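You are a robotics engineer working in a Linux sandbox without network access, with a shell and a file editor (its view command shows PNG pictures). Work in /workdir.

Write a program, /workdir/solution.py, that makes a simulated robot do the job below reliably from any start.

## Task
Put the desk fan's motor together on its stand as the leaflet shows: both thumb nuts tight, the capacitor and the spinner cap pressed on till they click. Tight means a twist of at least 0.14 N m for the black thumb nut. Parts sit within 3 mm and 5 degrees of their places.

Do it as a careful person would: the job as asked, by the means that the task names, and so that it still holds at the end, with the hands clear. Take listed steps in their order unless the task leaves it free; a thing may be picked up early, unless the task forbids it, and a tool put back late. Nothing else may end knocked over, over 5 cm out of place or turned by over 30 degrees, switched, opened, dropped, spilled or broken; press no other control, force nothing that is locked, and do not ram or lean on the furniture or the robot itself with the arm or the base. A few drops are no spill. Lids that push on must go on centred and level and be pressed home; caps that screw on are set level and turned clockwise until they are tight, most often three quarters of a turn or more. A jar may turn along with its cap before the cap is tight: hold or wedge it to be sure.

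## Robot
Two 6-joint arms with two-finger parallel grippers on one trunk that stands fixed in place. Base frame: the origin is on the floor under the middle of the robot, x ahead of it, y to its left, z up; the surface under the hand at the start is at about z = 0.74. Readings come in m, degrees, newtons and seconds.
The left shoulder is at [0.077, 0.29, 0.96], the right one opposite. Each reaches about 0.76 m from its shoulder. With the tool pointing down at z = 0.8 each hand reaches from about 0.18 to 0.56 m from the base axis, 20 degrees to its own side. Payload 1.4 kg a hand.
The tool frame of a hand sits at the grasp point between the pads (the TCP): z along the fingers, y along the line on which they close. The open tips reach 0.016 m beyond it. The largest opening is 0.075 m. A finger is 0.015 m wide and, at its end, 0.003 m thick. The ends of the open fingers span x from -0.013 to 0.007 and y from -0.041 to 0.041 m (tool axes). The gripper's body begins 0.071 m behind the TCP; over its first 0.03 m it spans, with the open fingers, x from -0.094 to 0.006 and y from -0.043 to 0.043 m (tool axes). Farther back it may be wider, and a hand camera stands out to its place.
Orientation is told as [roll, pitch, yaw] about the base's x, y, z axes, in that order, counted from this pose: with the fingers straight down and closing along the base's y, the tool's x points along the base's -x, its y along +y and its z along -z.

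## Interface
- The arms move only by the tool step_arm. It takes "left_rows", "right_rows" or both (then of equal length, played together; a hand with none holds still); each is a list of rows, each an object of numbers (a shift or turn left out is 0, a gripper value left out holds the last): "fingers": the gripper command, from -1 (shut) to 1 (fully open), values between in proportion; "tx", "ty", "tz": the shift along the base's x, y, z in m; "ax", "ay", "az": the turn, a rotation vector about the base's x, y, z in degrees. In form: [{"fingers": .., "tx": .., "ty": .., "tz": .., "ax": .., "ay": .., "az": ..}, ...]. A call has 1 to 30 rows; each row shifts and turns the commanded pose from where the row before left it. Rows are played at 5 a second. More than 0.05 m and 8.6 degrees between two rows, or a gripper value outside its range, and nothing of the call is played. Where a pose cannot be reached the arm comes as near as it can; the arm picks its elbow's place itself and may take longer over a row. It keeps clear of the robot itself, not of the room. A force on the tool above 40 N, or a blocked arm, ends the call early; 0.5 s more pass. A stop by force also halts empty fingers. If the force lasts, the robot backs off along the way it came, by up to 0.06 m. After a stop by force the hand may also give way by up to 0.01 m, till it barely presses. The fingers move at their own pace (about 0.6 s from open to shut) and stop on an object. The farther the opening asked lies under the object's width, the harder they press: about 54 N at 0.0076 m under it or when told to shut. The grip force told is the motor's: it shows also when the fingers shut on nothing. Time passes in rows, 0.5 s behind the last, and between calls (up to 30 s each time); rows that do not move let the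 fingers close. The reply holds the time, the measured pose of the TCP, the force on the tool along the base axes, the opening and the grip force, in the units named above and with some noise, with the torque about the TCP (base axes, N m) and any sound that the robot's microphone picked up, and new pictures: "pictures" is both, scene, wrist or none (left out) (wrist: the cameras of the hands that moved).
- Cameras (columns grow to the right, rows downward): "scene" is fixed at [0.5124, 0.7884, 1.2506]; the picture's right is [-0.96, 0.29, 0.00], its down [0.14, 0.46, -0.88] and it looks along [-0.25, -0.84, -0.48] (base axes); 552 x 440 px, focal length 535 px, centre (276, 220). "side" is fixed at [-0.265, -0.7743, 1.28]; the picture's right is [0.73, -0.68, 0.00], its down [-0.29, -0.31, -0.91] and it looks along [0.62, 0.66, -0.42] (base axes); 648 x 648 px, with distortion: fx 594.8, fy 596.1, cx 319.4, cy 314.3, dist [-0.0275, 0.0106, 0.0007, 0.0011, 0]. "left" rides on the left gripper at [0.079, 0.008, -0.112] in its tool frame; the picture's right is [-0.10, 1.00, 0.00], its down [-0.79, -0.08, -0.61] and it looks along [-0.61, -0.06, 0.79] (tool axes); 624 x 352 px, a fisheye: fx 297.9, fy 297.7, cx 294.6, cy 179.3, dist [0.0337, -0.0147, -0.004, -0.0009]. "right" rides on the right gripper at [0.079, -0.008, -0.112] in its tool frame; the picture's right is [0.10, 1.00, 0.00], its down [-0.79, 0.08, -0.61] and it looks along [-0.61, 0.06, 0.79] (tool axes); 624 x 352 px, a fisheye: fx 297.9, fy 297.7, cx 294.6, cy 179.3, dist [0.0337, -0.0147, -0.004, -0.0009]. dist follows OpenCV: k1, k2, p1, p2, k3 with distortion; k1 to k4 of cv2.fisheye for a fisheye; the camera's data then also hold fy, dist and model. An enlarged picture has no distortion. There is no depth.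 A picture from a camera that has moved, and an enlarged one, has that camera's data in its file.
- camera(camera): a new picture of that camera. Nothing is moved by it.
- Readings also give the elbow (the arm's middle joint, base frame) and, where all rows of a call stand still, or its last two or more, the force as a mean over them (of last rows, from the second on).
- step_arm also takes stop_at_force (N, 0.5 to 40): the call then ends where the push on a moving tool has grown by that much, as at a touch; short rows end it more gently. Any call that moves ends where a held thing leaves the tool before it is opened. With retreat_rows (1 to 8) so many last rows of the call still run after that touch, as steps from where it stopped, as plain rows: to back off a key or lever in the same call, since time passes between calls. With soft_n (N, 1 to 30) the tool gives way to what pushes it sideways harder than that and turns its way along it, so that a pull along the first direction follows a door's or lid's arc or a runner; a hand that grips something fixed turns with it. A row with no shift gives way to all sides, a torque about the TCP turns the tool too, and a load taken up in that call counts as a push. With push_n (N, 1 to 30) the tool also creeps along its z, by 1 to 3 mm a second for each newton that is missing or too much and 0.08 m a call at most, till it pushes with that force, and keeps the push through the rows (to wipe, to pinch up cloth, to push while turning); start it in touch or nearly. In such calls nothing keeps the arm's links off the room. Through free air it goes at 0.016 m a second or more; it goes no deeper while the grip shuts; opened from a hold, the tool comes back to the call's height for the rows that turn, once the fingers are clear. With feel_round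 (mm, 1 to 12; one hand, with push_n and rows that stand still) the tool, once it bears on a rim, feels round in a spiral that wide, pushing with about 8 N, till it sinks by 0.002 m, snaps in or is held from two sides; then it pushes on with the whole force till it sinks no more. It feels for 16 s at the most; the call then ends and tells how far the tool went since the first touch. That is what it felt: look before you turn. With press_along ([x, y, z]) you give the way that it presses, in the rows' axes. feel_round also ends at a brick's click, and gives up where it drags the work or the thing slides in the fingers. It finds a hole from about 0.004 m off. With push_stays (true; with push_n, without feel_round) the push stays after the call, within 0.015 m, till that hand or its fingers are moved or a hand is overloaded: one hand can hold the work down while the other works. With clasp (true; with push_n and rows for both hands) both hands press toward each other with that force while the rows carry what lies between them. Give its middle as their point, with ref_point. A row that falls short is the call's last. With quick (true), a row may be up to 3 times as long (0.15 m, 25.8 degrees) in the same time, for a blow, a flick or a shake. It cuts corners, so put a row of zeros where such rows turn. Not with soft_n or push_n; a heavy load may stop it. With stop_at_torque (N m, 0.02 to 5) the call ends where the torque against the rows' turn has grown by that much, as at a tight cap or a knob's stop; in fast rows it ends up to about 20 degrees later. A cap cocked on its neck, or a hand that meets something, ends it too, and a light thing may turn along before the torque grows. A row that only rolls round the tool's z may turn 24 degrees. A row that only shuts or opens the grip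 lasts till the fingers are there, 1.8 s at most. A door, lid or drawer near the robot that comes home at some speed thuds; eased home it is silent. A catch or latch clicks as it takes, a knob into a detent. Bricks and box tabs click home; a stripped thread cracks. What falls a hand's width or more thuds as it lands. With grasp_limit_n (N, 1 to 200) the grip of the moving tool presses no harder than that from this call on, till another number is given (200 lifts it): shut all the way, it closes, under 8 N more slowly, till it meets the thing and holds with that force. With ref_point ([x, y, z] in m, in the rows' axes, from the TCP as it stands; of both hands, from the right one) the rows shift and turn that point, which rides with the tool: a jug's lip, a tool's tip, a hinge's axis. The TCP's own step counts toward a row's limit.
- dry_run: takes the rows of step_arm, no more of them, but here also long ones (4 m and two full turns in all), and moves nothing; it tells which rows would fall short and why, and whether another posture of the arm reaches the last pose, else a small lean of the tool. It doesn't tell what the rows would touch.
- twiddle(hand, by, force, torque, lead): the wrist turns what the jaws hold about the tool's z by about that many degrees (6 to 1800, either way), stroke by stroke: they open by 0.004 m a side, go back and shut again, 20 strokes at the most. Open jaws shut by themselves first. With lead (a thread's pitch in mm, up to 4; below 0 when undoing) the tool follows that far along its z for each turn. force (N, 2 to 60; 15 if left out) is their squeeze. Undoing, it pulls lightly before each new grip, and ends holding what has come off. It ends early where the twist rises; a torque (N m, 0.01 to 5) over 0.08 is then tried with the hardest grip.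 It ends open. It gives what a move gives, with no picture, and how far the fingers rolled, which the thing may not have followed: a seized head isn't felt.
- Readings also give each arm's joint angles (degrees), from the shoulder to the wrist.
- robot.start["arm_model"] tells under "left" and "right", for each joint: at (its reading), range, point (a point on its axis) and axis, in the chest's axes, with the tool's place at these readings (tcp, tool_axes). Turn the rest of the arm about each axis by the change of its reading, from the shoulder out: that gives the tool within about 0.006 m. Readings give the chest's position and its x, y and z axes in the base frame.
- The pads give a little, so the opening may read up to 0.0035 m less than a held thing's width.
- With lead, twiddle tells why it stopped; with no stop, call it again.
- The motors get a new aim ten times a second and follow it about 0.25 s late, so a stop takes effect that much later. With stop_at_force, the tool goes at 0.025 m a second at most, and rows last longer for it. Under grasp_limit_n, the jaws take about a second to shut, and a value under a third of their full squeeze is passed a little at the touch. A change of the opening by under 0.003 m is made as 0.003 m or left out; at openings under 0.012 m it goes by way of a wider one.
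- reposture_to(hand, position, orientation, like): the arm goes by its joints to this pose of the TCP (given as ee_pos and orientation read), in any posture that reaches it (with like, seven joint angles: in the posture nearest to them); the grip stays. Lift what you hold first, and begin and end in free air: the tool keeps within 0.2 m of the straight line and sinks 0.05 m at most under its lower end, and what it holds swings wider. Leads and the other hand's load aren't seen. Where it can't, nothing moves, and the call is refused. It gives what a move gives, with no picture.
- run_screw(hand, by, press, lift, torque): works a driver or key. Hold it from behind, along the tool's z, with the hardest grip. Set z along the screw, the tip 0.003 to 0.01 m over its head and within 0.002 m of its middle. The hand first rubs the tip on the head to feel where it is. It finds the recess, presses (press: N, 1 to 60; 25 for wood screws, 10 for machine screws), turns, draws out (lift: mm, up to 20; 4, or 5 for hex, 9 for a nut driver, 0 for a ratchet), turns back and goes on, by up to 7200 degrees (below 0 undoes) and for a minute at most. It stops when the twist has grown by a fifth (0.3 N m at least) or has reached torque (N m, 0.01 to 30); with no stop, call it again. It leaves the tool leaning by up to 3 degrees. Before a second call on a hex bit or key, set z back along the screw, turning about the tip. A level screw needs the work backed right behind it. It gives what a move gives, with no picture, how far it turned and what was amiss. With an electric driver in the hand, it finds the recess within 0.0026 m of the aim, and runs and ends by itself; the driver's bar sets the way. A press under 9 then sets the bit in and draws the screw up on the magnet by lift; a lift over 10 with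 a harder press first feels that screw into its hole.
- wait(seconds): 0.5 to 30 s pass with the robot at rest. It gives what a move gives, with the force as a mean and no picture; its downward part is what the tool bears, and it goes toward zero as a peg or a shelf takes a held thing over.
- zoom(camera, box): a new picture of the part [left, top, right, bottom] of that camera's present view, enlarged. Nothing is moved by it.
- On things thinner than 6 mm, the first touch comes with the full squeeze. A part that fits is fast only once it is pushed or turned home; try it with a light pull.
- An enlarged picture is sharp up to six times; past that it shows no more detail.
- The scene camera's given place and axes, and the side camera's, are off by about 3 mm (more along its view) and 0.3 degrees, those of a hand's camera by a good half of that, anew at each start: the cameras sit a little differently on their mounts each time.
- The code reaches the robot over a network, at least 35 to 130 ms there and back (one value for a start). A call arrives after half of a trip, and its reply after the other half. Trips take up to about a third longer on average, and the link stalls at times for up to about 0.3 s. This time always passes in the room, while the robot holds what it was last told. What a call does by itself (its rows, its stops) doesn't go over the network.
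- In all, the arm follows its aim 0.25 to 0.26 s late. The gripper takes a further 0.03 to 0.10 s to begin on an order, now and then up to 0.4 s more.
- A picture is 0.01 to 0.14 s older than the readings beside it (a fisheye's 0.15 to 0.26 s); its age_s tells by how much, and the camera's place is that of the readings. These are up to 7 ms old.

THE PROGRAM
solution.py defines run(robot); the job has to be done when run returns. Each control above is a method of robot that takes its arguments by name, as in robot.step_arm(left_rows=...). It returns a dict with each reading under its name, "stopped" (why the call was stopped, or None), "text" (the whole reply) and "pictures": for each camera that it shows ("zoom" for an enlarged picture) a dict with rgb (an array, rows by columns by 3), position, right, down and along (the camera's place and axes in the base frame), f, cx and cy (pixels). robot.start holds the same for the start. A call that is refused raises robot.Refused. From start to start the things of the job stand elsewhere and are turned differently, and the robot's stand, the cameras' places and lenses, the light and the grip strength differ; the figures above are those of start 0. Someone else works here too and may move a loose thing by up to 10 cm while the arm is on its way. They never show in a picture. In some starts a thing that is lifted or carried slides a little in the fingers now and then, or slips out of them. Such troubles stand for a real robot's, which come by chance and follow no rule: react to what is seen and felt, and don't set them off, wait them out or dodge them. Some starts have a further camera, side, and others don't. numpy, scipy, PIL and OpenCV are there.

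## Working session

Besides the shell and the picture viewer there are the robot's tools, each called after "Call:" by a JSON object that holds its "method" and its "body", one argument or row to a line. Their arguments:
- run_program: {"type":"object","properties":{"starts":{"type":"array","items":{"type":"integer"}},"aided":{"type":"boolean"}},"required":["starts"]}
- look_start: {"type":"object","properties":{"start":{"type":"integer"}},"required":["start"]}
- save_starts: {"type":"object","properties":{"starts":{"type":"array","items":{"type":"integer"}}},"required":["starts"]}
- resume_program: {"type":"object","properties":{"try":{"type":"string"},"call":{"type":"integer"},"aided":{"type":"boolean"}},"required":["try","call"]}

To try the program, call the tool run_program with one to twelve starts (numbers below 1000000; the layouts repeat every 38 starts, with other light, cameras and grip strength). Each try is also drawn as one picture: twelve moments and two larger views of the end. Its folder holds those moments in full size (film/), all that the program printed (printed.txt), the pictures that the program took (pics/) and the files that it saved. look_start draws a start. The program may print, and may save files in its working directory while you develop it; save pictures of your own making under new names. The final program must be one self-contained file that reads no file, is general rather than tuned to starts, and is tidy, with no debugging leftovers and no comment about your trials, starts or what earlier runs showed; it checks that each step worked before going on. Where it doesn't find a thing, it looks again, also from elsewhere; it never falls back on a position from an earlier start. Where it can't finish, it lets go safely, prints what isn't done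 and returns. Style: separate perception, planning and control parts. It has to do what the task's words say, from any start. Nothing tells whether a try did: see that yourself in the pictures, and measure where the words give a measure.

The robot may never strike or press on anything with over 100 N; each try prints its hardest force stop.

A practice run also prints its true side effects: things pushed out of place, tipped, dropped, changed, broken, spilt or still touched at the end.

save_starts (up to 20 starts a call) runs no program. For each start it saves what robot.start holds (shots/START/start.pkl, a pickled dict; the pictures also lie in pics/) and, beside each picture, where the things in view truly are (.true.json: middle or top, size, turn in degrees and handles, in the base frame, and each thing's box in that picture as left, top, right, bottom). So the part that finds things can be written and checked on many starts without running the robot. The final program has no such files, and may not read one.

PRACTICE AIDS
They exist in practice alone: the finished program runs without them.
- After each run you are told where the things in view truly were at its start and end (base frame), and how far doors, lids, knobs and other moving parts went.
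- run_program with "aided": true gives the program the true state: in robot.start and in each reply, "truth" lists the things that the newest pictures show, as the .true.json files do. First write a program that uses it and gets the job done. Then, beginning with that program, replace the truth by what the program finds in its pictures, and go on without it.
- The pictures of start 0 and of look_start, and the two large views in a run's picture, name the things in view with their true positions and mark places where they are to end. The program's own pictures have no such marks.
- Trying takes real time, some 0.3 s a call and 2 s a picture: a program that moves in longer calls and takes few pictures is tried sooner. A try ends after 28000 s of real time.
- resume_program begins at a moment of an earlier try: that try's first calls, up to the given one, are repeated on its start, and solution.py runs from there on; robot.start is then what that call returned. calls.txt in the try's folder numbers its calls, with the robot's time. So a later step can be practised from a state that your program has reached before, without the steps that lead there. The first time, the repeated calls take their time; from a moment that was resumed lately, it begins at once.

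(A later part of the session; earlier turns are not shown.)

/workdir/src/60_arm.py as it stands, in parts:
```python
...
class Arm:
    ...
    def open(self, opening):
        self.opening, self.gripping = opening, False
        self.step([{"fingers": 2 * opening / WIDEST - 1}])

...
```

```bash
cd /workdir; cat src/15_things.py; cat src/40_eyes.py
```

```text
def corner_spots(half=25.5):
    return list(itertools.product((half, -half), repeat=2))


def stand_shape():
    """The stand, seen from the motor's axis on the table; x points to the capacitor's clip."""
    solids = [rounded_box((-60, 85), (-55, 55), (2, 14), 2.7), slab(31.05, 4.7, 14, 17.45),
              cylinder(12, 17.45, 24.9, bore=7.9, count=48)]
    solids += [cylinder(5.15, 17.45, 37, x, y) for x, y in corner_spots()]
    tip = [(2.4 * np.cos(a), 84.2 + 2.4 * np.sin(a)) for a in np.radians([0, 20, 40, 60, 80])]
    for s in (1, -1):
        solids += [lathe([(2.4, 37)] + tip, 25.5 * s, 25.5 * s, count=24),
                   box((29.4 * s, 31.1 * s), (-21, 21), (17.45, 23.5)),
                   box((-21, 21), (29.4 * s, 31.1 * s), (17.45, 23.5)),
                   box((49.4, 71), (19 * s, 21.85 * s), (14, 20.7)),
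                   box((49.4, 52.3), (9.1 * s, 19 * s), (14, 20.7)),
                   box((68.1, 71), (9.1 * s, 19 * s), (14, 20.7))]
    return Shape(solids)


def stator_shape():
    holes = [(x, y, 3.1) for x, y in corner_spots()] + [(0, 0, 18.25)]
    return Shape([slab(31, 5.2, 0, 18, holes=holes), cylinder(27, 18, 26, bore=19, weight=0),
                  cylinder(27, -8, 0, bore=19, weight=0)])


def rotor_shape():
    return Shape([lathe([(3, 0), (3.95, 1), (3.95, 16.2)], weight=0.3),
                  lathe([(15.95, 16.2), (17.15, 17.4), (17.15, 33), (15.95, 34.2)], count=48),
                  lathe([(3.98, 34.2), (3.98, 68), (2.97, 69)]), lathe([(2.97, 69), (2.97, 104), (2, 105)])])


def nut_shape():
    solids = [cylinder(9.9, 3, 13.1, bore=2.9, count=48), cylinder(6, 0, 3, bore=2.9)]
    for solid in solids:
        solid.edges[np.linalg.norm(solid.edges[:, :3] - 3 * MM * UP, axis=1) < 3.2 * MM, 12] = 0
    return Shape(solids)


def cap_shape():
    profile = [(12.1, 0), (12.1, 12.05), (11.35, 16.1), (7.9, 19.85), (3.0, 21.2)]
    return Shape([lathe(profile, count=48), cylinder(3.3, -0.02, 1)])


def shell_shape():
    vents = [(19 * np.cos(a), 19 * np.sin(a), 3.87) for a in np.radians(np.arange(22.5, 360, 45))]
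    solids = [slab(31, 5, 13, 16, holes=[(x, y, 3.1) for x, y in corner_spots()] + vents + [(0, 0, 4.3)]),
              cylinder(9, 16, 21, bore=4.3)]
    solids += [cylinder(5.4, 0, 13, x, y, bore=3.1, weight=0.5) for x, y in corner_spots()]
    for s in (1, -1):
        solids += [box((29.2 * s, 31 * s), (-21, 21), (4, 13), weight=0.5),
                   box((-21, 21), (29.2 * s, 31 * s), (4, 13), weight=0.5)]
    return Shape(solids)


def blade_shape():
    rim = np.array([(16.3, 7.4, 14.9), (32, 18.3, 14.9), (42.4, 29.3, 15.1), (49.3, 34.2, 15.2), (57.8, 36.2, 15.4),
                    (69.5, 33.1, 15.3), (86.3, 11.7, 10.8), (84, -19.3, 6.1), (65, -41.1, 2.8), (51.6, -45.4, 2.8),
                    (40.4, -44, 2.6), (32.7, -39.2, 2.5), (25.9, -31.8, 2.5), (13.9, -11.6, 2.6)])
    return Shape([cylinder(18.05, 0, 25.9, bore=3.25, count=48)]
                 + [Solid(rim @ yawed(a).T, weight=0.15, sheet=True) for a in (0, 120, 240)])


def finger_solids(side, gap):
    """A finger in the tool's frame: its tip, its shank, and its foot with the heel."""
    def section(z, back, inner, front_outer, back_outer):
        corners = [(6.7, inner), (6.7, front_outer), (back, inner), (back, back_outer)]
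        return [(x, side * (gap / MM / 2 + y), z) for x, y in corners]

    end = [(x, side * (gap / MM / 2 + y), 16) for x in (-3.3, 5.5) for y in (0.7, 2.0)]
    knee, root = section(-13.2, -31, 0.8, 7.6, 4.1), section(-56, -68, 3, 25.7, 8)
    heel = [(x, side * (gap / MM / 2 + y), z) for x, z in ((-52, -33), (-97, -51)) for y in (3, 12)]
    solids = [Solid(end + section(15, -4.3, 0.5, 2.6, 1.5) + knee, spacing=1.0), Solid(knee + root, spacing=3),
              Solid(root + heel + section(-71, -97, 3, 25.7, 14), weight=0, spacing=6)]
    for solid in solids[:2]:
        solid.edges[np.min(np.abs(solid.edges[:, 2:3] / MM - (-13.2, -56)), axis=1) < 0.01, 12] = 0
    return solids


@functools.lru_cache(maxsize=None)
def hand_of_gap(millimetres):
    body = [box((-97, 9), (-48, 48), (-105, -65.5), weight=0, spacing=10),
            cylinder(33, -143, -105, -44, weight=0, spacing=12, count=12),
            cylinder(92, -275, -143, -44, weight=0, spacing=20, count=12)]
    fingers = finger_solids(1, millimetres * MM) + finger_solids(-1, millimetres * MM)
    shape = Shape(fingers + body)
    shape.sharp[:] = False
    return shape


def hand_shape(gap):
    """The hand in the tool's frame, without its camera."""
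    return hand_of_gap(round(gap / MM * 2) / 2)


PAD = np.array([1, 0, 10]) * MM
CAMERA_BODY = Shape([lathe([(12, -146), (22, -132), (22, -116), (12, -102)], 88, 0, count=8, weight=0, spacing=8),
                     box((-15, 80), (-14, 14), (-135, -112), weight=0, spacing=10)])
ROBOT_SHELF = Shape([box((-100, 150), (-420, 420), (835, 890), weight=0, spacing=10)])

UNKNOWN_TABLE = Shape([ramp([(150, 740), (150, 865), (900, 865), (900, 740)], -700, 500),
                       ramp([(520, 865), (580, 1020), (900, 1020), (900, 865)], -700, 500)], 50 * MM)
LEAFLET = Shape([ramp([(0, 740), (100, 1015), (300, 1015), (300, 740)], -590, -90)], 50 * MM)
CLOTH = Shape([ramp([(170, 740), (178, 775), (265, 860), (450, 860), (450, 740)], -90, 250)], 50 * MM)
SOCKET = Shape([cylinder(12, 0, 17, weight=0, count=12)])


class Kind:
    """A kind of thing. Lengths come in mm.

    fold: how many turns about its z look alike (0: it is round). two_way: it is the same upside down.
    seats: where it belongs on the stand. mouth: how far over a seat it begins to engage.
    widths: across x, y and, if it may be taken by its ends, z. holds: the heights at which the pads may take it.
    Its span is how far it reaches out from its z, and its bulk is the point at whose height it does so.
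    """

    def __init__(self, name, colours, shape, fold, two_way=False, seats=(), mouth=0, widths=(), holds=(), weight=0.1):
        self.name, self.colours, self.shape = name, colours, shape
        self.fold, self.two_way, self.weight = fold, two_way, weight
        self.seats = [pose(np.array(seat) * MM) for seat in seats]
        self.mouth, self.widths, self.holds = mouth * MM, np.array(widths) * MM, np.array(holds) * MM
        self.middle = shape.centre if fold == 1 else shape.centre * UP
        spans = np.linalg.norm(shape.corners[:, :2], axis=1)
        self.span, self.bulk = spans.max(), np.r_[self.middle[:2], shape.corners[spans > 0.8 * spans.max(), 2].mean()]
        self.flip = pose(2 * self.middle * UP, about((0, 1, 0), 180))
        self.alike = pose(rotation=turns(UP, np.linspace(0, 2 * np.pi, fold or 36, endpoint=False)))
        if two_way:
            self.alike = np.concatenate([self.alike, self.alike @ self.flip])
        self.tumbles = len(widths) == 3
        self.tipping_axes = [(0, 1, 0)] if not fold else [(0, 1, 0), (1, 0, 0)] if self.tumbles else []
        self.sides = [about(axis, 90) for axis in self.tipping_axes]


STAND = Kind("stand", ["blue"], stand_shape(), 1, widths=(62, 62), holds=(21,), weight=0)
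BUSH = Kind("bush", ["bronze"], Shape([cylinder(7.15, 0, 16.2, bore=4.3, count=48)]), 0, True,
            seats=[(0, 0, 18)], mouth=7, widths=(14, 14, 16), holds=(13, 11, 8))
STATOR = Kind("stator", ["bronze", "black", "grey"], stator_shape(), 4, True,
              seats=[(0, 0, 37)], mouth=49.5, widths=(62, 62), holds=(8, 11), weight=2.3)
ROTOR = Kind("rotor", ["grey", "white"], rotor_shape(), 0,
             seats=[(0, 0, 22)], mouth=25, widths=(8, 8), holds=(56, 62), weight=1.5)
COLLAR = Kind("collar", ["red"], Shape([cylinder(7.06, 0, 11.1, bore=4.35, count=48)]), 0, True,
              seats=[(0, 0, 56.2)], mouth=71, widths=(14, 14, 11), holds=(5.5, 7.5))
SHELL = Kind("shell", ["white", "grey"], shell_shape(), 4,
             seats=[(0, 0, 55)], mouth=59, widths=(62, 62), holds=(8, 11), weight=0.4)
NUT = Kind("thumb nut", ["black"], nut_shape(), 0,
           seats=[(25.5, 25.5, 71), (-25.5, -25.5, 71)], mouth=15.5, widths=(20, 20, 13), holds=(8, 10))
CAPACITOR = Kind("capacitor", ["yellow"], Shape([rounded_box((-7, 7), (-18, 18), (0, 25), 1.6)]), 2,
                 seats=[(60.2, 0, 14)], mouth=7, widths=(14, 36, 25), holds=(16, 12.5))
BLADE = Kind("fan blade", ["teal"], blade_shape(), 3,
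             seats=[(0, 0, 90.5)], mouth=36.5, widths=(36, 36), holds=(20.5, 22), weight=0.3)
CAP = Kind("spinner cap", ["white"], cap_shape(), 0, seats=[(0, 0, 116.5)], mouth=10, widths=(24, 24, 21), holds=(7, 9))
STAND_TOP = Shape(STAND.shape.solids[1:])
SMALL_BOARD = Kind("small board", ["pale blue"], Shape([box((-135, 135), (-70, 70), (0, 8), spacing=3)], 8 * MM), 2)
LARGE_BOARD = Kind("large board", ["dark wood"], Shape([box((-145, 145), (-100, 100), (0, 8), spacing=3)], 8 * MM), 2)
# ======================================================================================
# Measuring things with the hand cameras
# ======================================================================================

GOOD_FIT, FAIR_FIT = 0.5, 0.42
GOOD_SIGHTING = 0.27


class Setback(Exception):
    """A step has not worked out and has to be begun anew."""


class Unsure(Setback):
    """The part in the hand has to be put down and taken anew."""


def sober(fit, thing, eye):
    """The information in a fit, less what small faults of the shape and the lens take from it."""
    shape, T = thing.shape, fit.pose
    centre = carry(T, shape.centre)
    distance = np.linalg.norm(centre - eye)
    depth = distance * (0.001 + 0.08 * MM / shape.radius)
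    floor = doubt_of((0.1 * MM, 0.1 * MM, depth), 0.06 + np.degrees(0.08 * MM / shape.radius),
                     frame=swing(UP, centre - eye))
    if thing.kind.fold == 0:
        floor += doubt_of(0, 0, 90, T[:3, :3])
    floor = lever(T[:3, 3] - centre) @ floor @ lever(T[:3, 3] - centre).T
    return np.linalg.solve(np.eye(6) + fit.information @ floor, fit.information)


def reach_of(shape, T, doubt):
    """How far the shape's edges may lie from where they are expected."""
    moves = [lever(corner - T[:3, 3])[:3] for corner in carry(T, shape.hull[::max(1, len(shape.hull) // 12)])]
    return 2.5 * np.sqrt(max(np.linalg.eigvalsh(move @ doubt @ move.T)[-1] for move in moves))


def attitudes(kind):
    """Rotations that stand for the ways in which a loose thing may lie: flat on a level, and leaning on something."""
    def spun(rotation, step):
        return [yawed(a) @ rotation for a in range(0, 180 if kind.two_way or kind.fold else 360, step)]

    def leaning(degrees, count):
        return [about(yawed(a)[0], degrees) for a in np.linspace(0, 360, count, endpoint=False)]

    lying = [way for side in kind.sides for way in spun(side, 15)]
    if kind.fold == 0:
        upright, tilted = [np.eye(3)], leaning(22, 8) + leaning(45, 10) + leaning(68, 12)
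        if not kind.two_way:
            upright, tilted = upright + leaning(180, 1), tilted + leaning(115, 12) + leaning(155, 8)
        return upright + lying, tilted
    upright = [yawed(a) for a in np.arange(0, 360 / kind.fold, 10)]
    if kind.tumbles:
        faces = [about((0, 1, 0), a) for a in (25, -25, 65, 115)]
        faces += [about((1, 0, 0), a) @ face for a in (18, -18) for face in (np.eye(3), kind.sides[0])]
        faces += [about((1, 0, 0), a) @ kind.sides[0] for a in (38, -38)]
        return upright + lying, [way for face in faces for way in spun(face, 15)]
    return upright, [lean @ way for way in upright for lean in leaning(11, 5) if kind.seats]


def mismatch(kind, A, B):
    """How far apart two poses of a kind are, as far as its outline tells: its middle in metres, and degrees."""
    ways = np.concatenate([kind.alike, kind.alike @ kind.flip]) if kind is CAPACITOR else kind.alike
    axes = slice(0, 3) if kind.fold else slice(2, 3)
    cosine = np.einsum("kij,ij->kj", (A @ ways)[:, :3, axes], B[:3, axes]).min(1).max()
    return np.linalg.norm(carry(A, kind.middle) - carry(B, kind.middle)), np.degrees(np.arccos(min(cosine, 1)))


class Eyes:
    def __init__(self, robot, world):
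        self.robot, self.world = robot, world
        self.random = np.random.default_rng(0)

    def adopt(self, hand, data):
        picture = Picture(data)
        picture.hand = hand
        hand.q = hand.chain.solve(picture.pose @ inverse(hand.told_mount))
        self.world.forget_play(hand)
        return self.aligned(picture)

    def aligned(self, picture):
        """Puts the picture's camera where it is now believed to be."""
        hand = picture.hand
        picture.pose = hand.pose @ hand.mount
        picture.blockers = [(hand_shape(hand.gap), hand.pose), *self.world.other_hand(hand).bodies()]
        return picture

    def wide(self, hand):
        return self.adopt(hand, self.robot.camera(camera=hand.side)["pictures"][hand.side])

    def zoom(self, hand, points, margin):
        """An enlarged picture of these points and the margin (m) around them; None if they are out of view."""
        lens = hand.lens
        lens.pose = hand.pose @ hand.mount
        pixels = lens.project(points)
        margin *= lens.pixels_per_metre(np.mean(points, axis=0))
        low, high = np.maximum(pixels.min(0) - margin, 0), np.minimum(pixels.max(0) + margin, lens.size)
        if np.any(high - low < 8):
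            return None
        half = np.minimum(np.maximum((high - low) / 2, 52), lens.size / 2)
        middle = np.clip((low + high) / 2, half, lens.size - half)
        corners = [int(round(value)) for value in np.r_[middle - half, middle + half]]
        return self.adopt(hand, self.robot.zoom(camera=hand.side, box=corners)["pictures"]["zoom"])

    def close_up(self, hand, thing):
        doubt = self.world.doubt(thing, hand)
        margin = reach_of(thing.shape, thing.pose, doubt) + 3 * MM
        return self.zoom(hand, carry(thing.pose, thing.shape.hull), margin)

    def match(self, picture, thing):
        """The best fit of a thing near where it is expected."""
        self.aligned(picture)
        shape, T, others = thing.shape, thing.pose, self.world.around(thing, thing.pose)
        doubt = self.world.doubt(thing, picture.hand)
        reach = reach_of(shape, T, doubt)
        belief = T, np.linalg.inv(4 * doubt + doubt_of(0.5 * MM, 0.5))
        fits = [fit_edges(picture, shape, T, min(reach + 0.5 * MM, 4 * MM), belief, others)]
        if reach > 4 * MM or (fits[0].score < 0.8 and thing.kind.seats):
            twists = self.random.multivariate_normal(np.zeros(6), doubt, int(np.clip(reach / MM, 12, 30)))
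            guesses = [T] + [nudged(T, twist) for twist in twists]
            starts = slide_outlines(picture, shape, guesses, reach + MM, others, 3, max(0.5 * MM, shape.radius / 100))
            rest = np.clip(shape.radius / 15, 1.2 * MM, 4 * MM)
            fits += [fit_edges(picture, shape, start, rest, belief, others) for start in starts]
        return max(fits, key=lambda fit: fit.score)

    def accept(self, picture, thing, fit):
        self.world.observe(thing, picture.hand, fit.pose, sober(fit, thing, picture.eye))

    def measure(self, hand, thing, picture=None, least=GOOD_FIT):
        """Looks at a thing where it is expected and takes in what shows.

        Tells whether it was there; None if too little of it can be seen from here."""
        picture = picture or self.close_up(hand, thing)
        others = self.world.around(thing, thing.pose)
        share = Outline(self.aligned(picture), thing.shape, thing.pose, others).share if picture else 0.0
        if share < 0.06:
            return None
        fit = self.match(picture, thing)
        if fit.score >= least + 2 * max(0.14 - fit.share, 0) and fit.share >= min(0.12, 0.6 * share):
            self.accept(picture, thing, fit)
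            return True
        return False if share > 0.14 else None

    def watch_stand(self, hand):
        """Measures the stand, which may have been nudged; where it is hidden, the boards tell where the hand is."""
        stand = self.world.stand
        for shift, spin, least in ((0.3 * MM, 0.15, GOOD_FIT), (5 * MM, 4, FAIR_FIT)):
            self.world.loosen(stand, doubt_of((shift, shift, 0), 0, spin))
            seen = self.measure(hand, stand, least=least)
            if seen is None:
                self.scan(hand)
            if seen is not False:
                return
        stand.missing = True
        raise Setback("the stand is not where it was")

    def watch_load(self, hand):
        """Measures the part in a hand, which may have slid or turned between the pads."""
        if hand.gap < hand.width - 5 * MM:
            raise Setback("it has slipped out of the fingers")
        load, before, seen = hand.load, hand.load.local, False
        for shift, degrees, least in ((0.6 * MM, 1.5, GOOD_FIT), (4 * MM, 12, FAIR_FIT)):
            doubt = doubt_of((shift, 0.1 * MM, shift), (0.3, degrees), 0.3, hand.pose[:3, :3])
            self.world.loosen(load, doubt, carry(hand.pose, PAD))
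            seen = self.measure(hand, load, least=GOOD_FIT if seen else least) or seen
            distance, angle = mismatch(load.kind, before, load.local)
            if seen and distance < 2 * MM and angle < 5:
                return
        if not seen:
            raise Unsure("it has shifted in the fingers")

    def calibrate(self, picture):
        """Finds the camera's true place on the hand from the open fingers in a wide picture."""
        hand = picture.hand
        picture.blockers = []
        belief = hand.pose, np.linalg.inv(doubt_of(2 * MM, 0.15))
        fit = fit_edges(picture, hand_shape(hand.gap), hand.pose, 5 * MM, belief)
        if fit.score > GOOD_FIT:
            hand.mount = inverse(fit.pose) @ picture.pose
        return fit

    def identify(self, picture, thing, guess, reach):
        """The best fit of a thing that lies any way up, with its bulk within reach of where the guess has it."""
        self.aligned(picture)
        shape, bulk, others = thing.shape, thing.kind.bulk, self.world.around(thing, guess)
        centre, grain = carry(guess, bulk), max(0.5 * MM, shape.radius / 60)
        best, most = Fit(guess), 0.0
        for rotations, give, favour in zip(attitudes(thing.kind), (1.0, 12.0), (1.06, 1.0)):
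            guesses = [pose(centre - rotation @ bulk, rotation) for rotation in rotations]
            starts = slide_outlines(picture, shape, guesses, reach, others, 5, grain) if guesses else []
            firmness = np.linalg.inv(doubt_of(5 * MM, give if thing.kind.seats else 3.0, 20))
            for T in starts + [guess] * (give == 1.0 or tilt_of(guess) > 3):
                up = min(rotations, key=lambda way: -way[2] @ T[2, :3])[2]
                belief = pose(T[:3, 3], T[:3, :3] @ swing(up, T[2, :3])) if give == 1.0 else T, firmness
                others = self.world.around(thing, T)
                fit = fit_edges(picture, shape, T, max(2 * MM, shape.radius / 8), belief, others)
                merit = favour * Outline(picture, shape, fit.pose, others, 5000).explained() if fit.score else 0.0
                if merit > most:
                    best, most = fit, merit
        return best

    def take_up(self, picture, thing, fit):
        """Starts the belief of a thing afresh from a fit."""
        if thing.kind.seats:
            self.world.place(thing, ROOM, fit.pose, doubt_of(30 * MM, 20))
        else:
            self.world.place_flat(thing, fit.pose, 0.1, 20)
        self.accept(picture, thing, fit)

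    def sightings(self, colours, thing):
        """Where the colours suggest a missing thing: on the table or, if it was lost near it, on the stand.

        Each comes as a score, a pose and the evidence for it; the best first."""
        world, kind, found = self.world, thing.kind, []
        known = [(part.shape, part.pose) for part in world.parts if not part.missing and part.parent is not thing]
        haunts = [(world.workplace, TABLE, known)]
        if kind.seats:
            stand, twins = world.stand.pose, [body for body in known if body[0] is kind.shape]
            haunts = [(world.workplace, BOARD_TOP, known + [(STAND_TOP, stand)])]
            if thing.found and np.linalg.norm((thing.centre - stand[:3, 3])[:2]) < 0.09 + kind.span:
                haunts.append((stand[:2, 3] + [[-0.06], [0.06]], (stand @ kind.seats[0])[2, 3], twins))
        for region, foot, others in haunts:
            evidence = colours.evidence(kind, others)
            found += [(score, guess, evidence) for score, guess in colours.sightings(evidence, kind, region, foot)]
        return sorted((item for item in found if item[0] > GOOD_SIGHTING), key=lambda item: -item[0])

    def discover(self, colours, thing):
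        """Looks for a missing thing by its colours, and then for its edges; gives the points that remain in doubt."""
        world, kind, wide, doubtful = self.world, thing.kind, self.aligned(colours.picture), []
        for score, guess, evidence in self.sightings(colours, thing):
            centre = carry(guess, kind.bulk)
            doubtful.append(centre)
            if kind.seats and np.linalg.norm(centre - wide.eye) > 0.42:
                continue
            margin = 14 * MM + 0.6 * kind.shape.radius * bool(kind.sides)
            close = wide if thing in world.boards else self.zoom(wide.hand, carry(guess, kind.shape.hull), margin)
            fit = self.identify(close, thing, guess, 8 * MM + kind.shape.radius / 8) if close else Fit(guess)
            height = lowest(kind.shape, fit.pose)
            least = GOOD_FIT + 0.05 - 0.4 * max(score - 0.55, 0)
            resting = not kind.seats or TABLE - 15 * MM < height < guess[2, 3] + 22 * MM
            if fit.score > least and fit.share > 0.5 and resting and colours.bears_out(evidence, kind, fit.pose):
                self.take_up(close, thing, fit)
                return []
        return doubtful

    def scan(self, hand, wanted=()):
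        """Takes a wide picture, in which it measures the landmarks and looks for the wanted things.

        Gives each thing that is still missing with the points at which it may be."""
        picture = self.wide(hand)
        for landmark in self.world.landmarks:
            if not landmark.missing:
                self.measure(hand, landmark, picture)
        wanted = [thing for thing in wanted if thing.missing]
        wanted.sort(key=lambda thing: (thing is not self.world.stand, -thing.shape.radius))
        colours = Colours(self.aligned(picture)) if wanted else None
        return [(thing, point) for thing in wanted for point in self.discover(colours, thing)]

    def review(self, hand, thing):
        """Makes out afresh how a part lies. Tells whether that bears out what was believed, and gives the picture."""
        picture = self.zoom(hand, [thing.centre], 1.15 * thing.shape.radius + 10 * MM)
        fit = self.identify(picture, thing, thing.pose, 8 * MM) if picture else Fit(thing.pose)
        if fit.score < GOOD_FIT or fit.share < 0.3:
            thing.missing = True
            return False, picture
        distance, degrees = mismatch(thing.kind, fit.pose, thing.pose)
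        self.world.loosen(thing, doubt_of(1 * MM, 2))
        if distance < 12 * MM and degrees < 8:
            near = self.match(picture, thing)
            if near.score > fit.score - 0.08:
                self.accept(picture, thing, near)
                return True, picture
        self.take_up(picture, thing, fit)
        return False, picture

    def read_label(self, picture, capacitor):
        """Takes the capacitor's printed face for its top; tells whether that face or the one opposite was in view."""
        top, bottom = (lettering(self.aligned(picture), capacitor.pose @ way) for way in (np.eye(4), CAPACITOR.flip))
        if (top is not None and top < 0.09) or (bottom is not None and bottom > 0.09):
            capacitor.local = capacitor.local @ CAPACITOR.flip
        return top is not None or bottom is not None
```

```bash
cd /workdir; cat dev/faults2.py; cat dev/harness.py | head -120; cat src/25_find.py; cat dev/ck.py; cat dev/t_plan.py | head -40
```

```text
@guarded
def run(robot):
    job = begin(robot); w = job.world
    rng = np.random.default_rng(int(abs(robot.start['left_ee_pos'][1]) * 1e4 + abs(robot.start['right_ee_pos'][0]) * 1e7))
    k0 = rng.integers(0, 10); drops = {w.parts[(k0 + d) % 10] for d in (0, 3, 6)}; armed = []; lost = []
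    print('FAULTS drop near the stand', [t.kind.name for t in w.parts if t in drops])
    @hook(Seating, 'run')
    def _(f, self):
        if self.thing in drops: drops.discard(self.thing); armed.append(self.thing)
        return f(self)
    @hook(Arm, 'step')
    def _(f, self, rows, passed=(), **k):
        if not (armed and self.hand.load is armed[0] and len(rows) < 30): return f(self, rows, passed, **k)
        load = armed.pop(); n = max(len(rows) - 1 - int(rng.integers(0, 5)), 0); rows = [dict(r) for r in rows[:n + 2]]
        rows[n]['fingers'] = 2 * min(self.hand.gap + 0.014, WIDEST) / WIDEST - 1
        f(self, rows, (), **k); say('FAULT drop', load.kind.name, 'at', (inverse(w.stand.pose) @ load.pose)[:3, 3] * 1000)
        f(self, [{}] * 3); f(self, [{'fingers': -1.0}]); self.lose_aim(); raise Blocked('FAULT: dropped the ' + load.kind.name)
    @hook(Job, 'recover')
    def _(f, self):
        lost.append(str(self.trouble))
        if 'FAULT' not in lost[-1] and lost[-3:] == lost[-1:] * 3 or sum('not to be found' in x for x in lost[-2:]) == 2: raise SystemError('given up: ' + lost[-1])
        return f(self)
    job.run()


# ---------------- development harness ----------------
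import os, pickle, time, traceback, sys
np.set_printoptions(precision=2, suppress=True, linewidth=220)
SC = np.r_[[1000] * 3, [57.3] * 3]
NAMES = {STAND: 'blue motor stand', SMALL_BOARD: 'small fan parts board', LARGE_BOARD: 'large fan parts board', BUSH: 'bronze bush', STATOR: 'wound stator', ROTOR: 'rotor with its shaft', COLLAR: 'red fibre collar', SHELL: 'front motor shell', NUT: 'black thumb nut', CAPACITOR: 'yellow run capacitor', BLADE: 'teal fan blade', CAP: 'white spinner cap'}
class Dev:
    n = 0; pics = 0; log = None; t0 = time.time(); truth = []; sim = 0; depth = 0; job = None; known = {}
def say(*a):
    if Dev.log is None: Dev.log = open('dev.txt', 'w')
    print('[%d %.0f]' % (Dev.n, Dev.sim), *a, file=Dev.log, flush=True)
class Logged:
    def __init__(s, robot): s._r = robot; s.start = robot.start; s.Refused = robot.Refused; Dev.truth = robot.start.get('truth', [])
    def __getattr__(s, name):
        def call(**kw):
            Dev.n += 1
            rep = getattr(s._r, name)(**kw)
            if rep.get('truth'):
                Dev.truth = rep['truth']
                for nm in {t['name'] for t in Dev.truth}: Dev.known[nm] = [t for t in Dev.truth if t['name'] == nm]
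            if 'time_s' in rep:
                Dev.sim = rep['time_s']
                h = 'left' if 'left_rows' in kw or kw.get('hand') == 'left' else 'right'
                std = ('time_s', 'left_', 'right_', 'chest', 'left joints', 'right joints', 'truth')
                ex = [l[:260] for l in rep['text'].split('\n') if l and not l.startswith(std)]
                rows = kw.get(h + '_rows', [])
                say('  ', name[:4], h[0], len(rows), {k: v for k, v in kw.items() if 'rows' not in k} or '', np.round(np.array(rep[h + '_ee_pos']) * 1000, 1), 'F', rep[h + '_force'], 'M', rep[h + '_moment'], 'g %.1f' % (rep[h + '_finger_gap'] * 1000), rep['stopped'] or '', ex or '')
            return rep
        return call
def overlay(pic, shape, T, others, name):
    im = pic.rgb.copy(); o = Outline(pic, shape, T, others, most=1500)
    if len(o.index):
        for u, q in zip(o.pixels, o.support()):
            cv2.circle(im, tuple(int(x) for x in u * 16), 9, (0, 255, 0) if q > 0.4 else (255, 0, 255), -1, cv2.LINE_AA, 4)
    Dev.pics += 1; os.makedirs('ov', exist_ok=True)
    cv2.putText(im, '%d %s' % (Dev.n, name), (4, 18), 0, 0.6, (255, 255, 0), 2)
    cv2.imwrite('ov/%04d_%04d.jpg' % (Dev.n, Dev.pics), im[..., ::-1], [cv2.IMWRITE_JPEG_QUALITY, 80])
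def hook(cls, name):
    def deco(g):
        f = getattr(cls, name); setattr(cls, name, lambda self, *a, **k: g(f, self, *a, **k))
    return deco
def short(x):
    if isinstance(x, Thing): return x.kind.name
    if isinstance(x, Hand): return x.side
    if isinstance(x, Arm): return x.hand.side
    if isinstance(x, Reach): return 'Reach(steep %.0f w %.0f open %.0f at %s)' % (steepness(x.pose), x.width * 1000, x.opening * 1000, x.pose[:3, 3] * 1000)
    if isinstance(x, (list, tuple)): return '(' + ' '.join(map(short, x[:6])) + ')'
    if isinstance(x, np.ndarray): return str(x * 1000) if x.ndim == 1 else 'T%s' % (x[..., :3, 3].reshape(-1)[:3] * 1000)
    if isinstance(x, (float, np.floating)): return '%.3g' % x
    return str(x) if isinstance(x, (int, str, bool, np.bool_, type(None))) else type(x).__name__
def trace(cls, *names):
    for name in names:
        @hook(cls, name)
        def _(f, self, *a, name=name, **k):
            t = time.process_time(); say('>' + name, *map(short, a)); r = f(self, *a, **k); say('<' + name, short(r), 'cpu %.1f' % (time.process_time() - t)); return r
def keep_case(eyes, picture, thing, fit):
    os.makedirs('cases', exist_ok=True); kinds = [k.shape for k in KINDS]
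    d = dict(jpg=cv2.imencode('.png', picture.rgb)[1], pose=picture.pose, focal=picture.focal, centre=picture.centre, fisheye=picture.fisheye, dist=picture.dist, kind=KINDS.index(thing.kind), T=thing.pose, fit=fit.pose, score=fit.score,
             doubt=eyes.world.doubt(thing, picture.hand), others=[(kinds.index(s), T) for s, T in eyes.world.around(thing, thing.pose)], hands=[(h.gap, h.pose, h is picture.hand) for h in eyes.world.hands], held=thing.parent is picture.hand)
    pickle.dump(d, open('cases/%04d_%04d.pkl' % (Dev.n, Dev.pics), 'wb'))
@hook(Eyes, 'match')
def _(f, self, picture, thing):
    t = time.process_time(); fit = f(self, picture, thing)
    if fit.score < 0.75 and thing.kind.seats or fit.score < 0.5: keep_case(self, picture, thing, fit)
    D = self.world.doubt(thing, picture.hand); W = sober(fit, thing, picture.eye); y = twist_between(thing.pose, fit.pose); chi = y @ np.linalg.solve(W @ D + np.eye(6), W @ y)
    say('match', thing.kind.name, 'score %.2f share %.2f' % (fit.score, fit.share), 'inn', twist_between(thing.pose, fit.pose) * SC, 'sd', np.sqrt(np.diag(self.world.doubt(thing, picture.hand))) * SC, 'chi %.0f t %.1f' % (chi, time.process_time() - t))
    if fit.score < 0.62 or thing.kind.seats: overlay(picture, thing.shape, fit.pose, self.world.around(thing, thing.pose), '%s %.2f' % (thing.kind.name, fit.score))
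    return fit
@hook(Eyes, 'identify')
def _(f, self, picture, thing, *a):
    t = time.process_time(); fit = f(self, picture, thing, *a)
    say('identify', thing.kind.name, 'score %.2f share %.2f tilt %.0f' % (fit.score, fit.share, tilt_of(fit.pose)), carry(fit.pose, thing.kind.middle) * 1000, 't %.1f' % (time.process_time() - t))
    overlay(picture, thing.shape, fit.pose, self.world.around(thing, fit.pose), 'id %s %.2f' % (thing.kind.name, fit.score))
    return fit
@hook(Eyes, 'take_up')
def _(f, self, picture, thing, fit):
    f(self, picture, thing, fit); say('FOUND', thing.kind.name, carry(thing.pose, thing.shape.centre) * 1000, 'tilt %.0f' % tilt_of(thing.pose), truth_of(thing.kind))
@hook(Colours, 'sightings')
def _(f, self, evidence, kind, *a):
    r = f(self, evidence, kind, *a); say('sightings', kind.name, [('%.2f' % s, (T[:2, 3] * 1000).round().tolist()) for s, T in r if s > 0.2]); return r
@hook(Arm, 'glide')
def _(f, self, T, *a, **k):
    e0 = twist_between(self.hand.pose, T); f(self, T, *a, **k)
    say('     glide', e0[:3] * 1000, '->', twist_between(T, self.hand.pose) * SC, 'lag', np.degrees(self.aim - self.hand.q), k.get('push', ''))
def tell(s, tag):
    T = inverse(s.stand.pose @ s.placed) @ s.thing.pose
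    say('OFFSET', s.thing.kind.name, tag, (inverse(s.stand.pose) @ s.thing.pose - s.placed)[:3, 3] * 1000, 'mouth %.0f tilt %.2f spin %.2f' % (s.mouth * 1000, tilt_of(T), heading(T[:3, 0])), 'goal', (s.goal(s.height()) - s.hand.pose)[:2, 3] * 1000)
for c_, n_ in ((Seating, 'look'), (Seating, 'stir'), (Seating, 'sink'), (Snapping, 'press'), (Clipping, 'enter')):
    @hook(c_, n_)
    def _(f, self, *a, name=n_):
        if name != 'look': tell(self, 'before ' + name)
        r = f(self, *a); tell(self, 'after %s %s %s' % (name, r, a if name == 'stir' else '')); return r
@hook(Screwing, 'look')
def _(f, self):
    r = f(self); say('NUT height %.2f' % (self.height() * 1000), r, truth_of(NUT)); return r
@hook(World, 'sits')
def _(f, self, thing, seat):
    r = f(self, thing, seat); say('SITS', thing.kind.name, r, (carry(inverse(self.stand.pose), thing.centre) - carry(seat, thing.kind.middle)) * 1000, 'tilt %.1f' % tilt_of(thing.pose), truth_of(thing.kind)); return r
def truth_of(kind): return ['TRUE %s yaw %s tilt %s z %s' % (t['centre'], t.get('yaw'), t.get('tilt'), t.get('foot_top_z')) for t in Dev.known.get(NAMES[kind], [])]
trace(Search, 'survey', 'find', 'inspect', 'confirm'); trace(Crew, 'gaze'); trace(Planner, 'next_move', 'part_in_the_way', 'release', 'sites', 'stroke'); trace(Screwing, 'tighten', 'run')
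trace(Job, 'take', 'put_down', 'insert', 'slide_stand', 'withdraw'); trace(Eyes, 'read_label'); trace(Arm, 'rise', 'haul')
@hook(Job, 'recover')
def _(f, self):
    say('RECOVER', repr(self.trouble), ' < '.join(x.name for x in traceback.extract_tb(self.trouble.__traceback__)[::-1] if x.name not in ('_', '<lambda>'))); return f(self)
@hook(Job, 'mount')
def _(f, self, thing, step):
    k = self.world.parts.index(thing)
    if not os.path.exists('ck_%d.pkl' % k): snapshot(self, k)
    say('MOUNT', k, thing.kind.name); f(self, thing, step); say('DONE', k, thing.kind.name)
FIX = [ROBOT_SHELF, LEAFLET, CLOTH, SOCKET]
def snapshot(job, name):
    w = job.world; items = [ROOM] + w.hands + w.things
    d = dict(n=Dev.n, P=w.covariance, parked=[a in job.crew.parked for a in job.crew.arms], fixtures=[(FIX.index(s), T) for s, T in w.fixtures], workplace=w.workplace,
             start={k: v for k, v in Dev.start.items()},
             hands=[dict(errors=h.model.errors, trail=h.model.trail, mount=h.mount, q=h.q, gap=h.gap, qs=h.q_when_seen, load=h.load and items.index(h.load), width=h.width, arm={k: v for k, v in vars(a).items() if k not in ('robot', 'hand', 'planner')}) for h, a in zip(w.hands, job.crew.arms)],
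             things=[(items.index(t.parent), t.local, t.missing, t.fitted) for t in w.things])
    pickle.dump(d, open('ck_%s.pkl' % name, 'wb')); say('CHECKPOINT', name, 'call', Dev.n)
def begin(robot, ck=None):
    robot = Logged(robot)
# Colours: log(R / G), log(B / G) and the log of G against the table's; first the means, then the spreads.
PALETTE = {
    "wood": (0.16, -0.29, -0.08, 0.05, 0.05, 0.17), "dark wood": (0.30, -0.31, -0.60, 0.05, 0.07, 0.22),
    "pale blue": (-0.17, 0.11, -0.12, 0.04, 0.04, 0.22), "blue": (-0.35, 0.18, -0.38, 0.07, 0.05, 0.20),
    "teal": (-0.82, -0.04, -0.15, 0.20, 0.06, 0.30), "yellow": (0.13, -1.00, -0.10, 0.07, 0.28, 0.30),
    "bronze": (0.42, -0.72, -0.70, 0.12, 0.20, 0.45), "red": (0.85, -0.02, -1.10, 0.25, 0.08, 0.40),
    "rust": (0.82, -0.20, -0.90, 0.10, 0.05, 0.25), "black": (0.00, 0.02, -1.20, 0.08, 0.12, 0.40),
    "grey": (0.01, -0.01, -0.38, 0.06, 0.08, 0.18), "white": (0.04, -0.07, 0.02, 0.04, 0.06, 0.24)}
GROUNDS = ("wood", "dark wood", "pale blue", "blue")


def colours_in(rgb):
    """For each colour of the palette: how likely each pixel is to have it."""
    red, green, blue = cv2.split(np.log(cv2.GaussianBlur(rgb.astype(np.float32), (0, 0), 0.7) + 8))
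    wooden = (np.abs(red - green - 0.15) < 0.1) & (np.abs(blue - green + 0.3) < 0.12)
    light = np.percentile(green[wooden] if wooden.mean() > 0.01 else green, 85)
    features = np.dstack([red - green, blue - green, green - light])
    odds = {name: (1 + np.sum(((features - np.float32(row[:3])) / np.float32(row[3:])) ** 2, 2) / 8) ** -5.5
            / float(np.prod(row[3:])) for name, row in PALETTE.items()}
    total = sum(odds.values()) + 0.05
    return {name: value / total for name, value in odds.items()}


def silhouette(size, shape, flatten):
    """A mask of the shape; flatten takes its points to pixels."""
    mask = np.zeros(size[::-1], np.uint8)
    for solid in shape.solids:
        corners = np.clip(flatten(solid.corners), -2000, 2000)
        cv2.fillConvexPoly(mask, cv2.convexHull(np.round(corners * 8).astype(np.int32)), 1, shift=3)
    return mask


def contrast_weights(mask, width):
    """Weights that give the mean in the mask less the mean in a band round it."""
    band = cv2.dilate(mask, cv2.getStructuringElement(cv2.MORPH_ELLIPSE, (2 * width + 1,) * 2)) - mask
    return np.float32(mask / max(mask.sum(), 1) - band / max(band.sum(), 1))


class Colours:
    """What the colours of a wide picture say."""

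    def __init__(self, picture):
        self.picture, self.shares = picture, colours_in(picture.rgb)
        grid = np.stack(np.meshgrid(*[np.arange(2, count, 4) for count in picture.size]), -1)
        hands = picture.hidden(picture.at_height(grid.reshape(-1, 2), TABLE))
        hands = cv2.resize(np.float32(hands.reshape(grid.shape[:2])), picture.size)
        self.hands = cv2.dilate(hands, np.ones((7, 7), np.uint8)) > 0.2

    def mask(self, shape, T):
        return silhouette(self.picture.size, shape, lambda points: self.picture.project(carry(T, points)))

    def evidence(self, kind, others=()):
        """For each pixel: 1 for the kind's colours, 0 for the ground and a little for all else."""
        unsure = 0.15 if kind.seats else 0.45
        own = sum(self.shares[name] for name in kind.colours)
        ground = sum(self.shares[name] for name in GROUNDS if name not in kind.colours)
        taken = self.hands | np.any([self.mask(*body) for body in others], axis=0)
        return np.float32(np.where(taken, unsure, own + unsure * (1 - own - ground)))

    def agreement(self, evidence, shape, T):
        """Up to 1: how well the evidence fills the shape's silhouette and stops at it."""
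        return float(np.sum(evidence * contrast_weights(self.mask(shape, T), 4)))

    def bears_out(self, evidence, kind, T):
        """Whether the colours at a fit are those of the kind. The stator is told from the shell by its windings."""
        mask = self.mask(kind.shape, T)
        wound = np.sum(self.shares["bronze"] * mask) > 0.08 * mask.sum()
        return self.agreement(evidence, kind.shape, T) > 0.19 and kind is not (SHELL if wound else STATOR)

    def sightings(self, evidence, kind, region, foot, count=3):
        """Scores and upright poses, at the height foot, at which the kind may be in the region (corners in x and y)."""
        shape, cell = kind.shape, max(1.5 * MM, kind.span / 20)
        half, yaws = int(kind.span / cell) + 4, np.arange(0, 360 / kind.fold, 6) if kind.fold else [0]
        lines = [np.arange(low - half * cell, high + half * cell, cell) for low, high in region.T]
        grid = np.stack(np.meshgrid(*lines), -1)
        pixels = self.picture.project(np.c_[grid.reshape(-1, 2), np.full(grid.size // 2, foot + kind.bulk[2])])
        seen = cv2.remap(evidence, np.float32(pixels.reshape(grid.shape)), None, cv2.INTER_LINEAR,
                         borderValue=float(evidence[self.hands].mean()))
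        masks = [silhouette((2 * half + 1,) * 2, shape, lambda points: (points @ yawed(yaw).T)[:, :2] / cell + half)
                 for yaw in yaws]
        scores = np.array([cv2.matchTemplate(seen, contrast_weights(mask, 3), cv2.TM_CCORR) for mask in masks])
        best, found = scores.max(0), []
        best[best < cv2.dilate(best, np.ones((3, 3), np.uint8))] = -1
        best[[0, -1]] = best[:, [0, -1]] = -1
        for _ in range(count):
            v, u = np.unravel_index(best.argmax(), best.shape)
            T = pose((*grid[v + half, u + half], foot), yawed(yaws[scores[:, v, u].argmax()]))
            found.append((float(best[v, u]), T))
            cv2.circle(best, (int(u), int(v)), half, -1.0, -1)
        return found


def lettering(picture, T):
    """How much of the capacitor's top face is dark with print; None if that face doesn't show well."""
    points = carry(T, np.array(list(itertools.product(np.arange(-4, 4.1, 0.5), np.arange(-14, 14.1, 0.25), [25]))) * MM)
    pixels = picture.project(points)
    shown = picture.contains(pixels) & ~picture.hidden(points)
    if T[:3, 2] @ unit(picture.eye - points.mean(0)) < 0.3 or shown.mean() < 0.5:
        return None
    u, v = np.round(pixels[shown]).astype(int).T
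    red = picture.rgb[v, u, 0]
    return float(np.mean(red < 0.72 * np.percentile(red, 75)))
from lib import *
exec(open('/workdir/dev/harness.py').read().split("class Logged")[0]); SC = np.r_[[1000] * 3, [57.3] * 3]
def world_of(ck):
    d = pickle.load(open(ck, 'rb')); w = World(d['start']); items = [ROOM] + w.hands + w.things; FIX = [ROBOT_SHELF, LEAFLET, CLOTH, SOCKET]
    w.covariance = d['P']; w.workplace = d['workplace']; w.keep_out = []; w.fixtures = [(FIX[k], T) for k, T in d['fixtures']]
    for h, x in zip(w.hands, d['hands']):
        h.model.errors, h.model.trail, h.mount, h.q, h.gap, h.q_when_seen, h.width = x['errors'], x['trail'], x['mount'], x['q'], x['gap'], x['qs'], x['width']; h.load = x['load'] and items[x['load']]
    for t, (p, local, missing, fitted) in zip(w.things, d['things']): t.parent, t.local, t.missing, t.fitted = items[p], local, missing, fitted
    return w
from lib import *
from t_reach import truth
import time
NAMES={STAND:'blue motor stand',SMALL_BOARD:'small fan parts board',LARGE_BOARD:'large fan parts board',BUSH:'bronze bush',STATOR:'wound stator',ROTOR:'rotor with its shaft',COLLAR:'red fibre collar',SHELL:'front motor shell',NUT:'black thumb nut',CAPACITOR:'yellow run capacitor',BLADE:'teal fan blade',CAP:'white spinner cap'}
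def setup(s,seed=0):
    st=pickle.load(open(f'/workdir/shots/{s}/start.pkl','rb')); w=World(st); g=truth(s); rng=np.random.default_rng(seed+s)
    for kind,n in NAMES.items():
        for th,t in zip(w.of_kind(kind),g(n)):
            R=yawed(t.get('yaw',0)+(90 if 'board' in n else 0)); c=np.array(t['centre']); tilt=t.get('tilt',0)
            if tilt>2:
                b=min(w.boards,key=lambda b:np.linalg.norm(b.centre-c)); l=carry(inverse(b.pose),c); d=np.abs(l[:2])-b.shape.hull.max(0)[:2]; k=d.argmax(); out=b.pose[:3,k]*np.sign(l[k])
                if kind is CAPACITOR: R=R@about((0,1,0),tilt*rng.choice([-1,1]))
                elif tilt>60: R=R@about((1,0,0),tilt)
                else: R=about(np.cross(UP,out),tilt)@R
            T=pose(c-R@kind.shape.centre,R)
            if not kind.seats: T[2,3]=TABLE
            elif lowest(kind.shape,T)<TABLE: T[2,3]+=TABLE-lowest(kind.shape,T)
            w.place(th,ROOM,T,doubt_of(.001,1))
    w.mark_out(); w.keep_out=[]
    return w
def one(s):
    w=setup(s); P=Planner(w); out='%2d '%s; t0=time.time(); c0=float(P.site_cost(w.stand.pose)); g=P.sites()
    if g:
        r=[P.transfer(h,w.stand,g) for h in w.hands]; r=[x for x in r if x]
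        if r:
            c,a,b=min(r,key=lambda x:x[0]); tw=twist_between(w.stand.pose,b.place); out+='drag %.0fmm %.0fd l%.0f '%(np.linalg.norm(tw[:3])*1000,np.degrees(tw[5]),steepness(a.pose)); w.stand.local=b.place
        else: out+='NODRAG '
    out+='site %.0f>%.1f (%.1fs)|'%(c0,P.site_cost(w.stand.pose),time.time()-t0); nuts=0
    for th in w.parts:
        if not th.found: out+=' %s?'%th.kind.name[:3]; continue
        seat=th.kind.seats[nuts if th.kind is NUT else 0]; nuts+=th.kind is NUT; short=6*MM*(th.kind in(COLLAR,NUT)); out+=' '+th.kind.name.split()[-1][:5]+':'; t0=time.time()
        hands=sorted(w.hands,key=lambda h:np.linalg.norm(h.base-th.centre))
        for k in range(4):
            r=None
            for tag,mk in (('S',lambda h:P.seat(th,seat,33,short)),('U',lambda h:th.kind is not ROTOR and P.set_down(h,th,True)),('T',lambda h:P.seat(th,seat,47,short)),('L',lambda h:th.kind.sides and P.set_down(h,th,False))):
                for h in hands:
                    g=mk(h); r=g and P.transfer(h,th,g)
                    if r: break
                if r: break
            if not r: out+='FAIL'; break
```

```bash
cd /workdir; grep -n -i "setback\|DROP\|fault" runs/042_start478/dev.txt | head -20; cat runs/042_start478/printed.txt | tail -20; ls runs/042_start478 | head -30
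```

```text
261:[100 248] FAULT drop bush at [ 1.3   1.01 41.76]
264:[102 251] RECOVER Blocked('FAULT: dropped the bush') _send < play < travel < run < insert < mount < persist
355:    if 'FAULT' not in lost[-1] and lost[-3:] == lost[-1:] * 3 or sum('not to be found' in x for x in lost[-2:]) == 2: raise SystemError('given up: ' + lost[-1])
Setback: no clear way
Setback: no clear way
py", line 2762, in run
    job.run()
    ~~~~~~~^^
  File "solution.py", line 2589, in run
    if not self.persist(10, self.mount, thing, step):
           ~~~~~~~~~~~~^^^^^^^^^^^^^^^^^^^^^^^^^^^^^
  File "solution.py", line 2569, in persist
    self.recover()
    ~~~~~~~~~~~~^^
  File "solution.py", line 2640, in <lambda>
    f = getattr(cls, name); setattr(cls, name, lambda self, *a, **k: g(f, self, *a, **k))
                                                                     ~^^^^^^^^^^^^^^^^^^
  File "solution.py", line 2760, in _
    if 'FAULT' not in lost[-1] and lost[-3:] == lost[-1:] * 3 or sum('not to be found' in x for x in lost[-2:]) == 2: raise SystemError('given up: ' + lost[-1])
                                                                                                                      ^^^^^^^^^^^^^^^^^^^^^^^^^^^^^^^^^^^^^^^^^^
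SystemError: given up: no clear way

calls 125 sim 303.5 real 1009 cpu 172
calls.txt
cases
ck_0.pkl
dev.txt
film
film.png
ov
pics
printed.txt
solution.py
```

```bash
cd /workdir; awk 'NR>=300 && NR<=345' runs/042_start478/dev.txt | cut -c1-230; python3 - <<'E'
import re,glob,numpy as np
# how far does a loaded hand rise on its first glide after a take
out=[]
for f in sorted(glob.glob('/workdir/runs/0[34][0-9]_start*/dev.txt')):
    L=open(f).read().split('\n')
    for i,l in enumerate(L):
        if '>take' in l: name=l.split('>take')[1].split('Reach')[0].strip()
        if '<take' in l:
            for m in L[i+1:i+6]:
                if ' glide ' in m:
                    a=re.findall(r'\[([^\]]*)\]',m); w=float(a[1].split()[2]); e=float(a[2].split()[2])
                    if 'stand' not in name: out.append(((w+e)/max(w,1e-3),w,name,f[14:28]))
                    break
out.sort(); print(len(out)); print(*out[:12],sep='\n')
E
```

```text
[115 279]      glide [ -2.4   -4.27 -14.16] -> [-1.09 -0.12  1.23  0.19 -0.05 -0.38] lag [ 0.12  0.88 -0.38 -0.35 -0.41  0.41] 
[116 281]    step l 5  [447.   95.3 788.7] F [-3.2, 0.4, 1.0] M [0.02, 0.06, 0.0] g 25.6  
[116 281]      glide [  2.87  -3.82 -18.7 ] -> [ 0.86 -0.29  2.24  0.24 -0.21 -0.08] lag [ 0.13  0.8   0.19 -0.61 -0.52  0.2 ] 0.0
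[117 282]    step l 2  [446.7  97.3 786. ] F [-2.6, 0.4, 0.9] M [-0.02, -0.03, 0.04] g 25.6  
[117 282]      glide [-0.86  0.29 -2.24] -> [-0.27  0.14 -0.52  0.33  0.04 -0.1 ] lag [-0.28  0.61  0.48 -0.34 -0.48 -0.03] 
[118 283]    step l 1 {'grasp_limit_n': 50} [449.4  92.8 787.4] F [-2.7, -1.1, 1.7] M [0.13, 0.07, -0.06] g 11.4  
[118 283] <take left cpu 2.1
[118 283] >rise
[119 284]    step l 4  [450.   92.2 789.8] F [2.4, -2.9, -9.8] M [0.03, 0.19, -0.03] g 11.2  
[119 284]      glide [ 0.  0. 30.] -> [  1.5    0.79 -27.55   1.46  -0.25   0.03] lag [-0.4  -1.14 -0.73  0.65 -0.46 -0.39] 
[120 286]    step l 3  [444.4  95.1 800.9] F [1.4, -3.1, -11.6] M [0.04, 0.16, 0.06] g 10.5  
[120 286]      glide [-1.5  -0.79 27.55] -> [ -4.29   3.37 -16.9    2.22   1.44  -0.34] lag [-0.58 -1.15  0.06 -0.07 -0.71 -0.42] 
[121 287]    step l 3  [444.3  96.  808.4] F [3.0, -2.6, -13.5] M [0.16, 0.19, 0.0] g 10.3  
[121 287]      glide [ 4.29 -3.37 16.9 ] -> [-4.59  3.78 -9.35  2.04  1.01 -0.83] lag [-0.55 -1.16  0.71 -0.54 -0.72 -0.03] 
[121 287] <rise None cpu 0.3
[122 287] match bush score 0.23 share 0.80 inn [ 4.21 -0.6  -1.69  1.94 -7.85  0.25] sd [1.14 0.7  1.1  1.82 2.69 1.62] chi 24 t 1.0
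[123 287] match bush score 0.46 share 0.71 inn [  4.86  -0.45  -3.08 -12.7   17.54   5.08] sd [ 4.45  1.97  4.91  5.09 11.03  3.11] chi 50 t 0.9
[123 287] >insert left Step
[123 287] >release left 0.014 Goal
[123 287] <release Reach(steep 45 w 14 open 20 at [432.68  68.89 779.33]) cpu 0.1
[123 287] RECOVER Blocked('no clear way') travel < run < insert < mount < persist
[123 287] >rise 0.015
[124 296]    step l 3  [446.6  96.7 820.8] F [-0.6, -1.2, -13.4] M [0.07, 0.21, 0.01] g 10.2  
[124 296]      glide [ 0.  0. 15.] -> [ 2.25  1.04 -3.08  1.07 -0.51 -0.33] lag [-0.21 -1.17  0.06 -0.04 -0.46 -0.04] 
[124 296] <rise None cpu 0.1
[124 296] MOUNT 0 bush
[124 296] >insert left Step
[124 296] >release left 0.014 Goal
[124 296] <release Reach(steep 45 w 14 open 20 at [432.68  68.89 779.33]) cpu 0.1
[124 296] RECOVER Blocked('no clear way') travel < run < insert < mount < persist
[124 296] >rise 0.015
[125 304]    step l 3  [447.6  97.8 832.5] F [2.6, -1.6, -14.1] M [0.12, 0.13, 0.0] g 10.3  
[125 304]      glide [ 0.  0. 15.] -> [ 0.97  0.81 -3.12  0.23 -0.77 -0.16] lag [ 0.   -0.38 -0.73  0.65 -0.45  0.05] 
[125 304] <rise None cpu 0.1
[125 304] MOUNT 0 bush
[125 304] >insert left Step
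[125 304] >release left 0.014 Goal
[125 304] <release Reach(steep 45 w 14 open 20 at [432.68  68.89 779.33]) cpu 0.1
[125 304] Traceback (most recent call last):
  File "solution.py", line 2736, in run
    try: body(robot)
         ~~~~^^^^^^^
  File "solution.py", line 2762, in run
    job.run()
    ~~~~~~~^^
  File "solution.py", line 2589, in runTraceback (most recent call last):
  File "<stdin>", line 11, in <module>
IndexError: list index out of range
```

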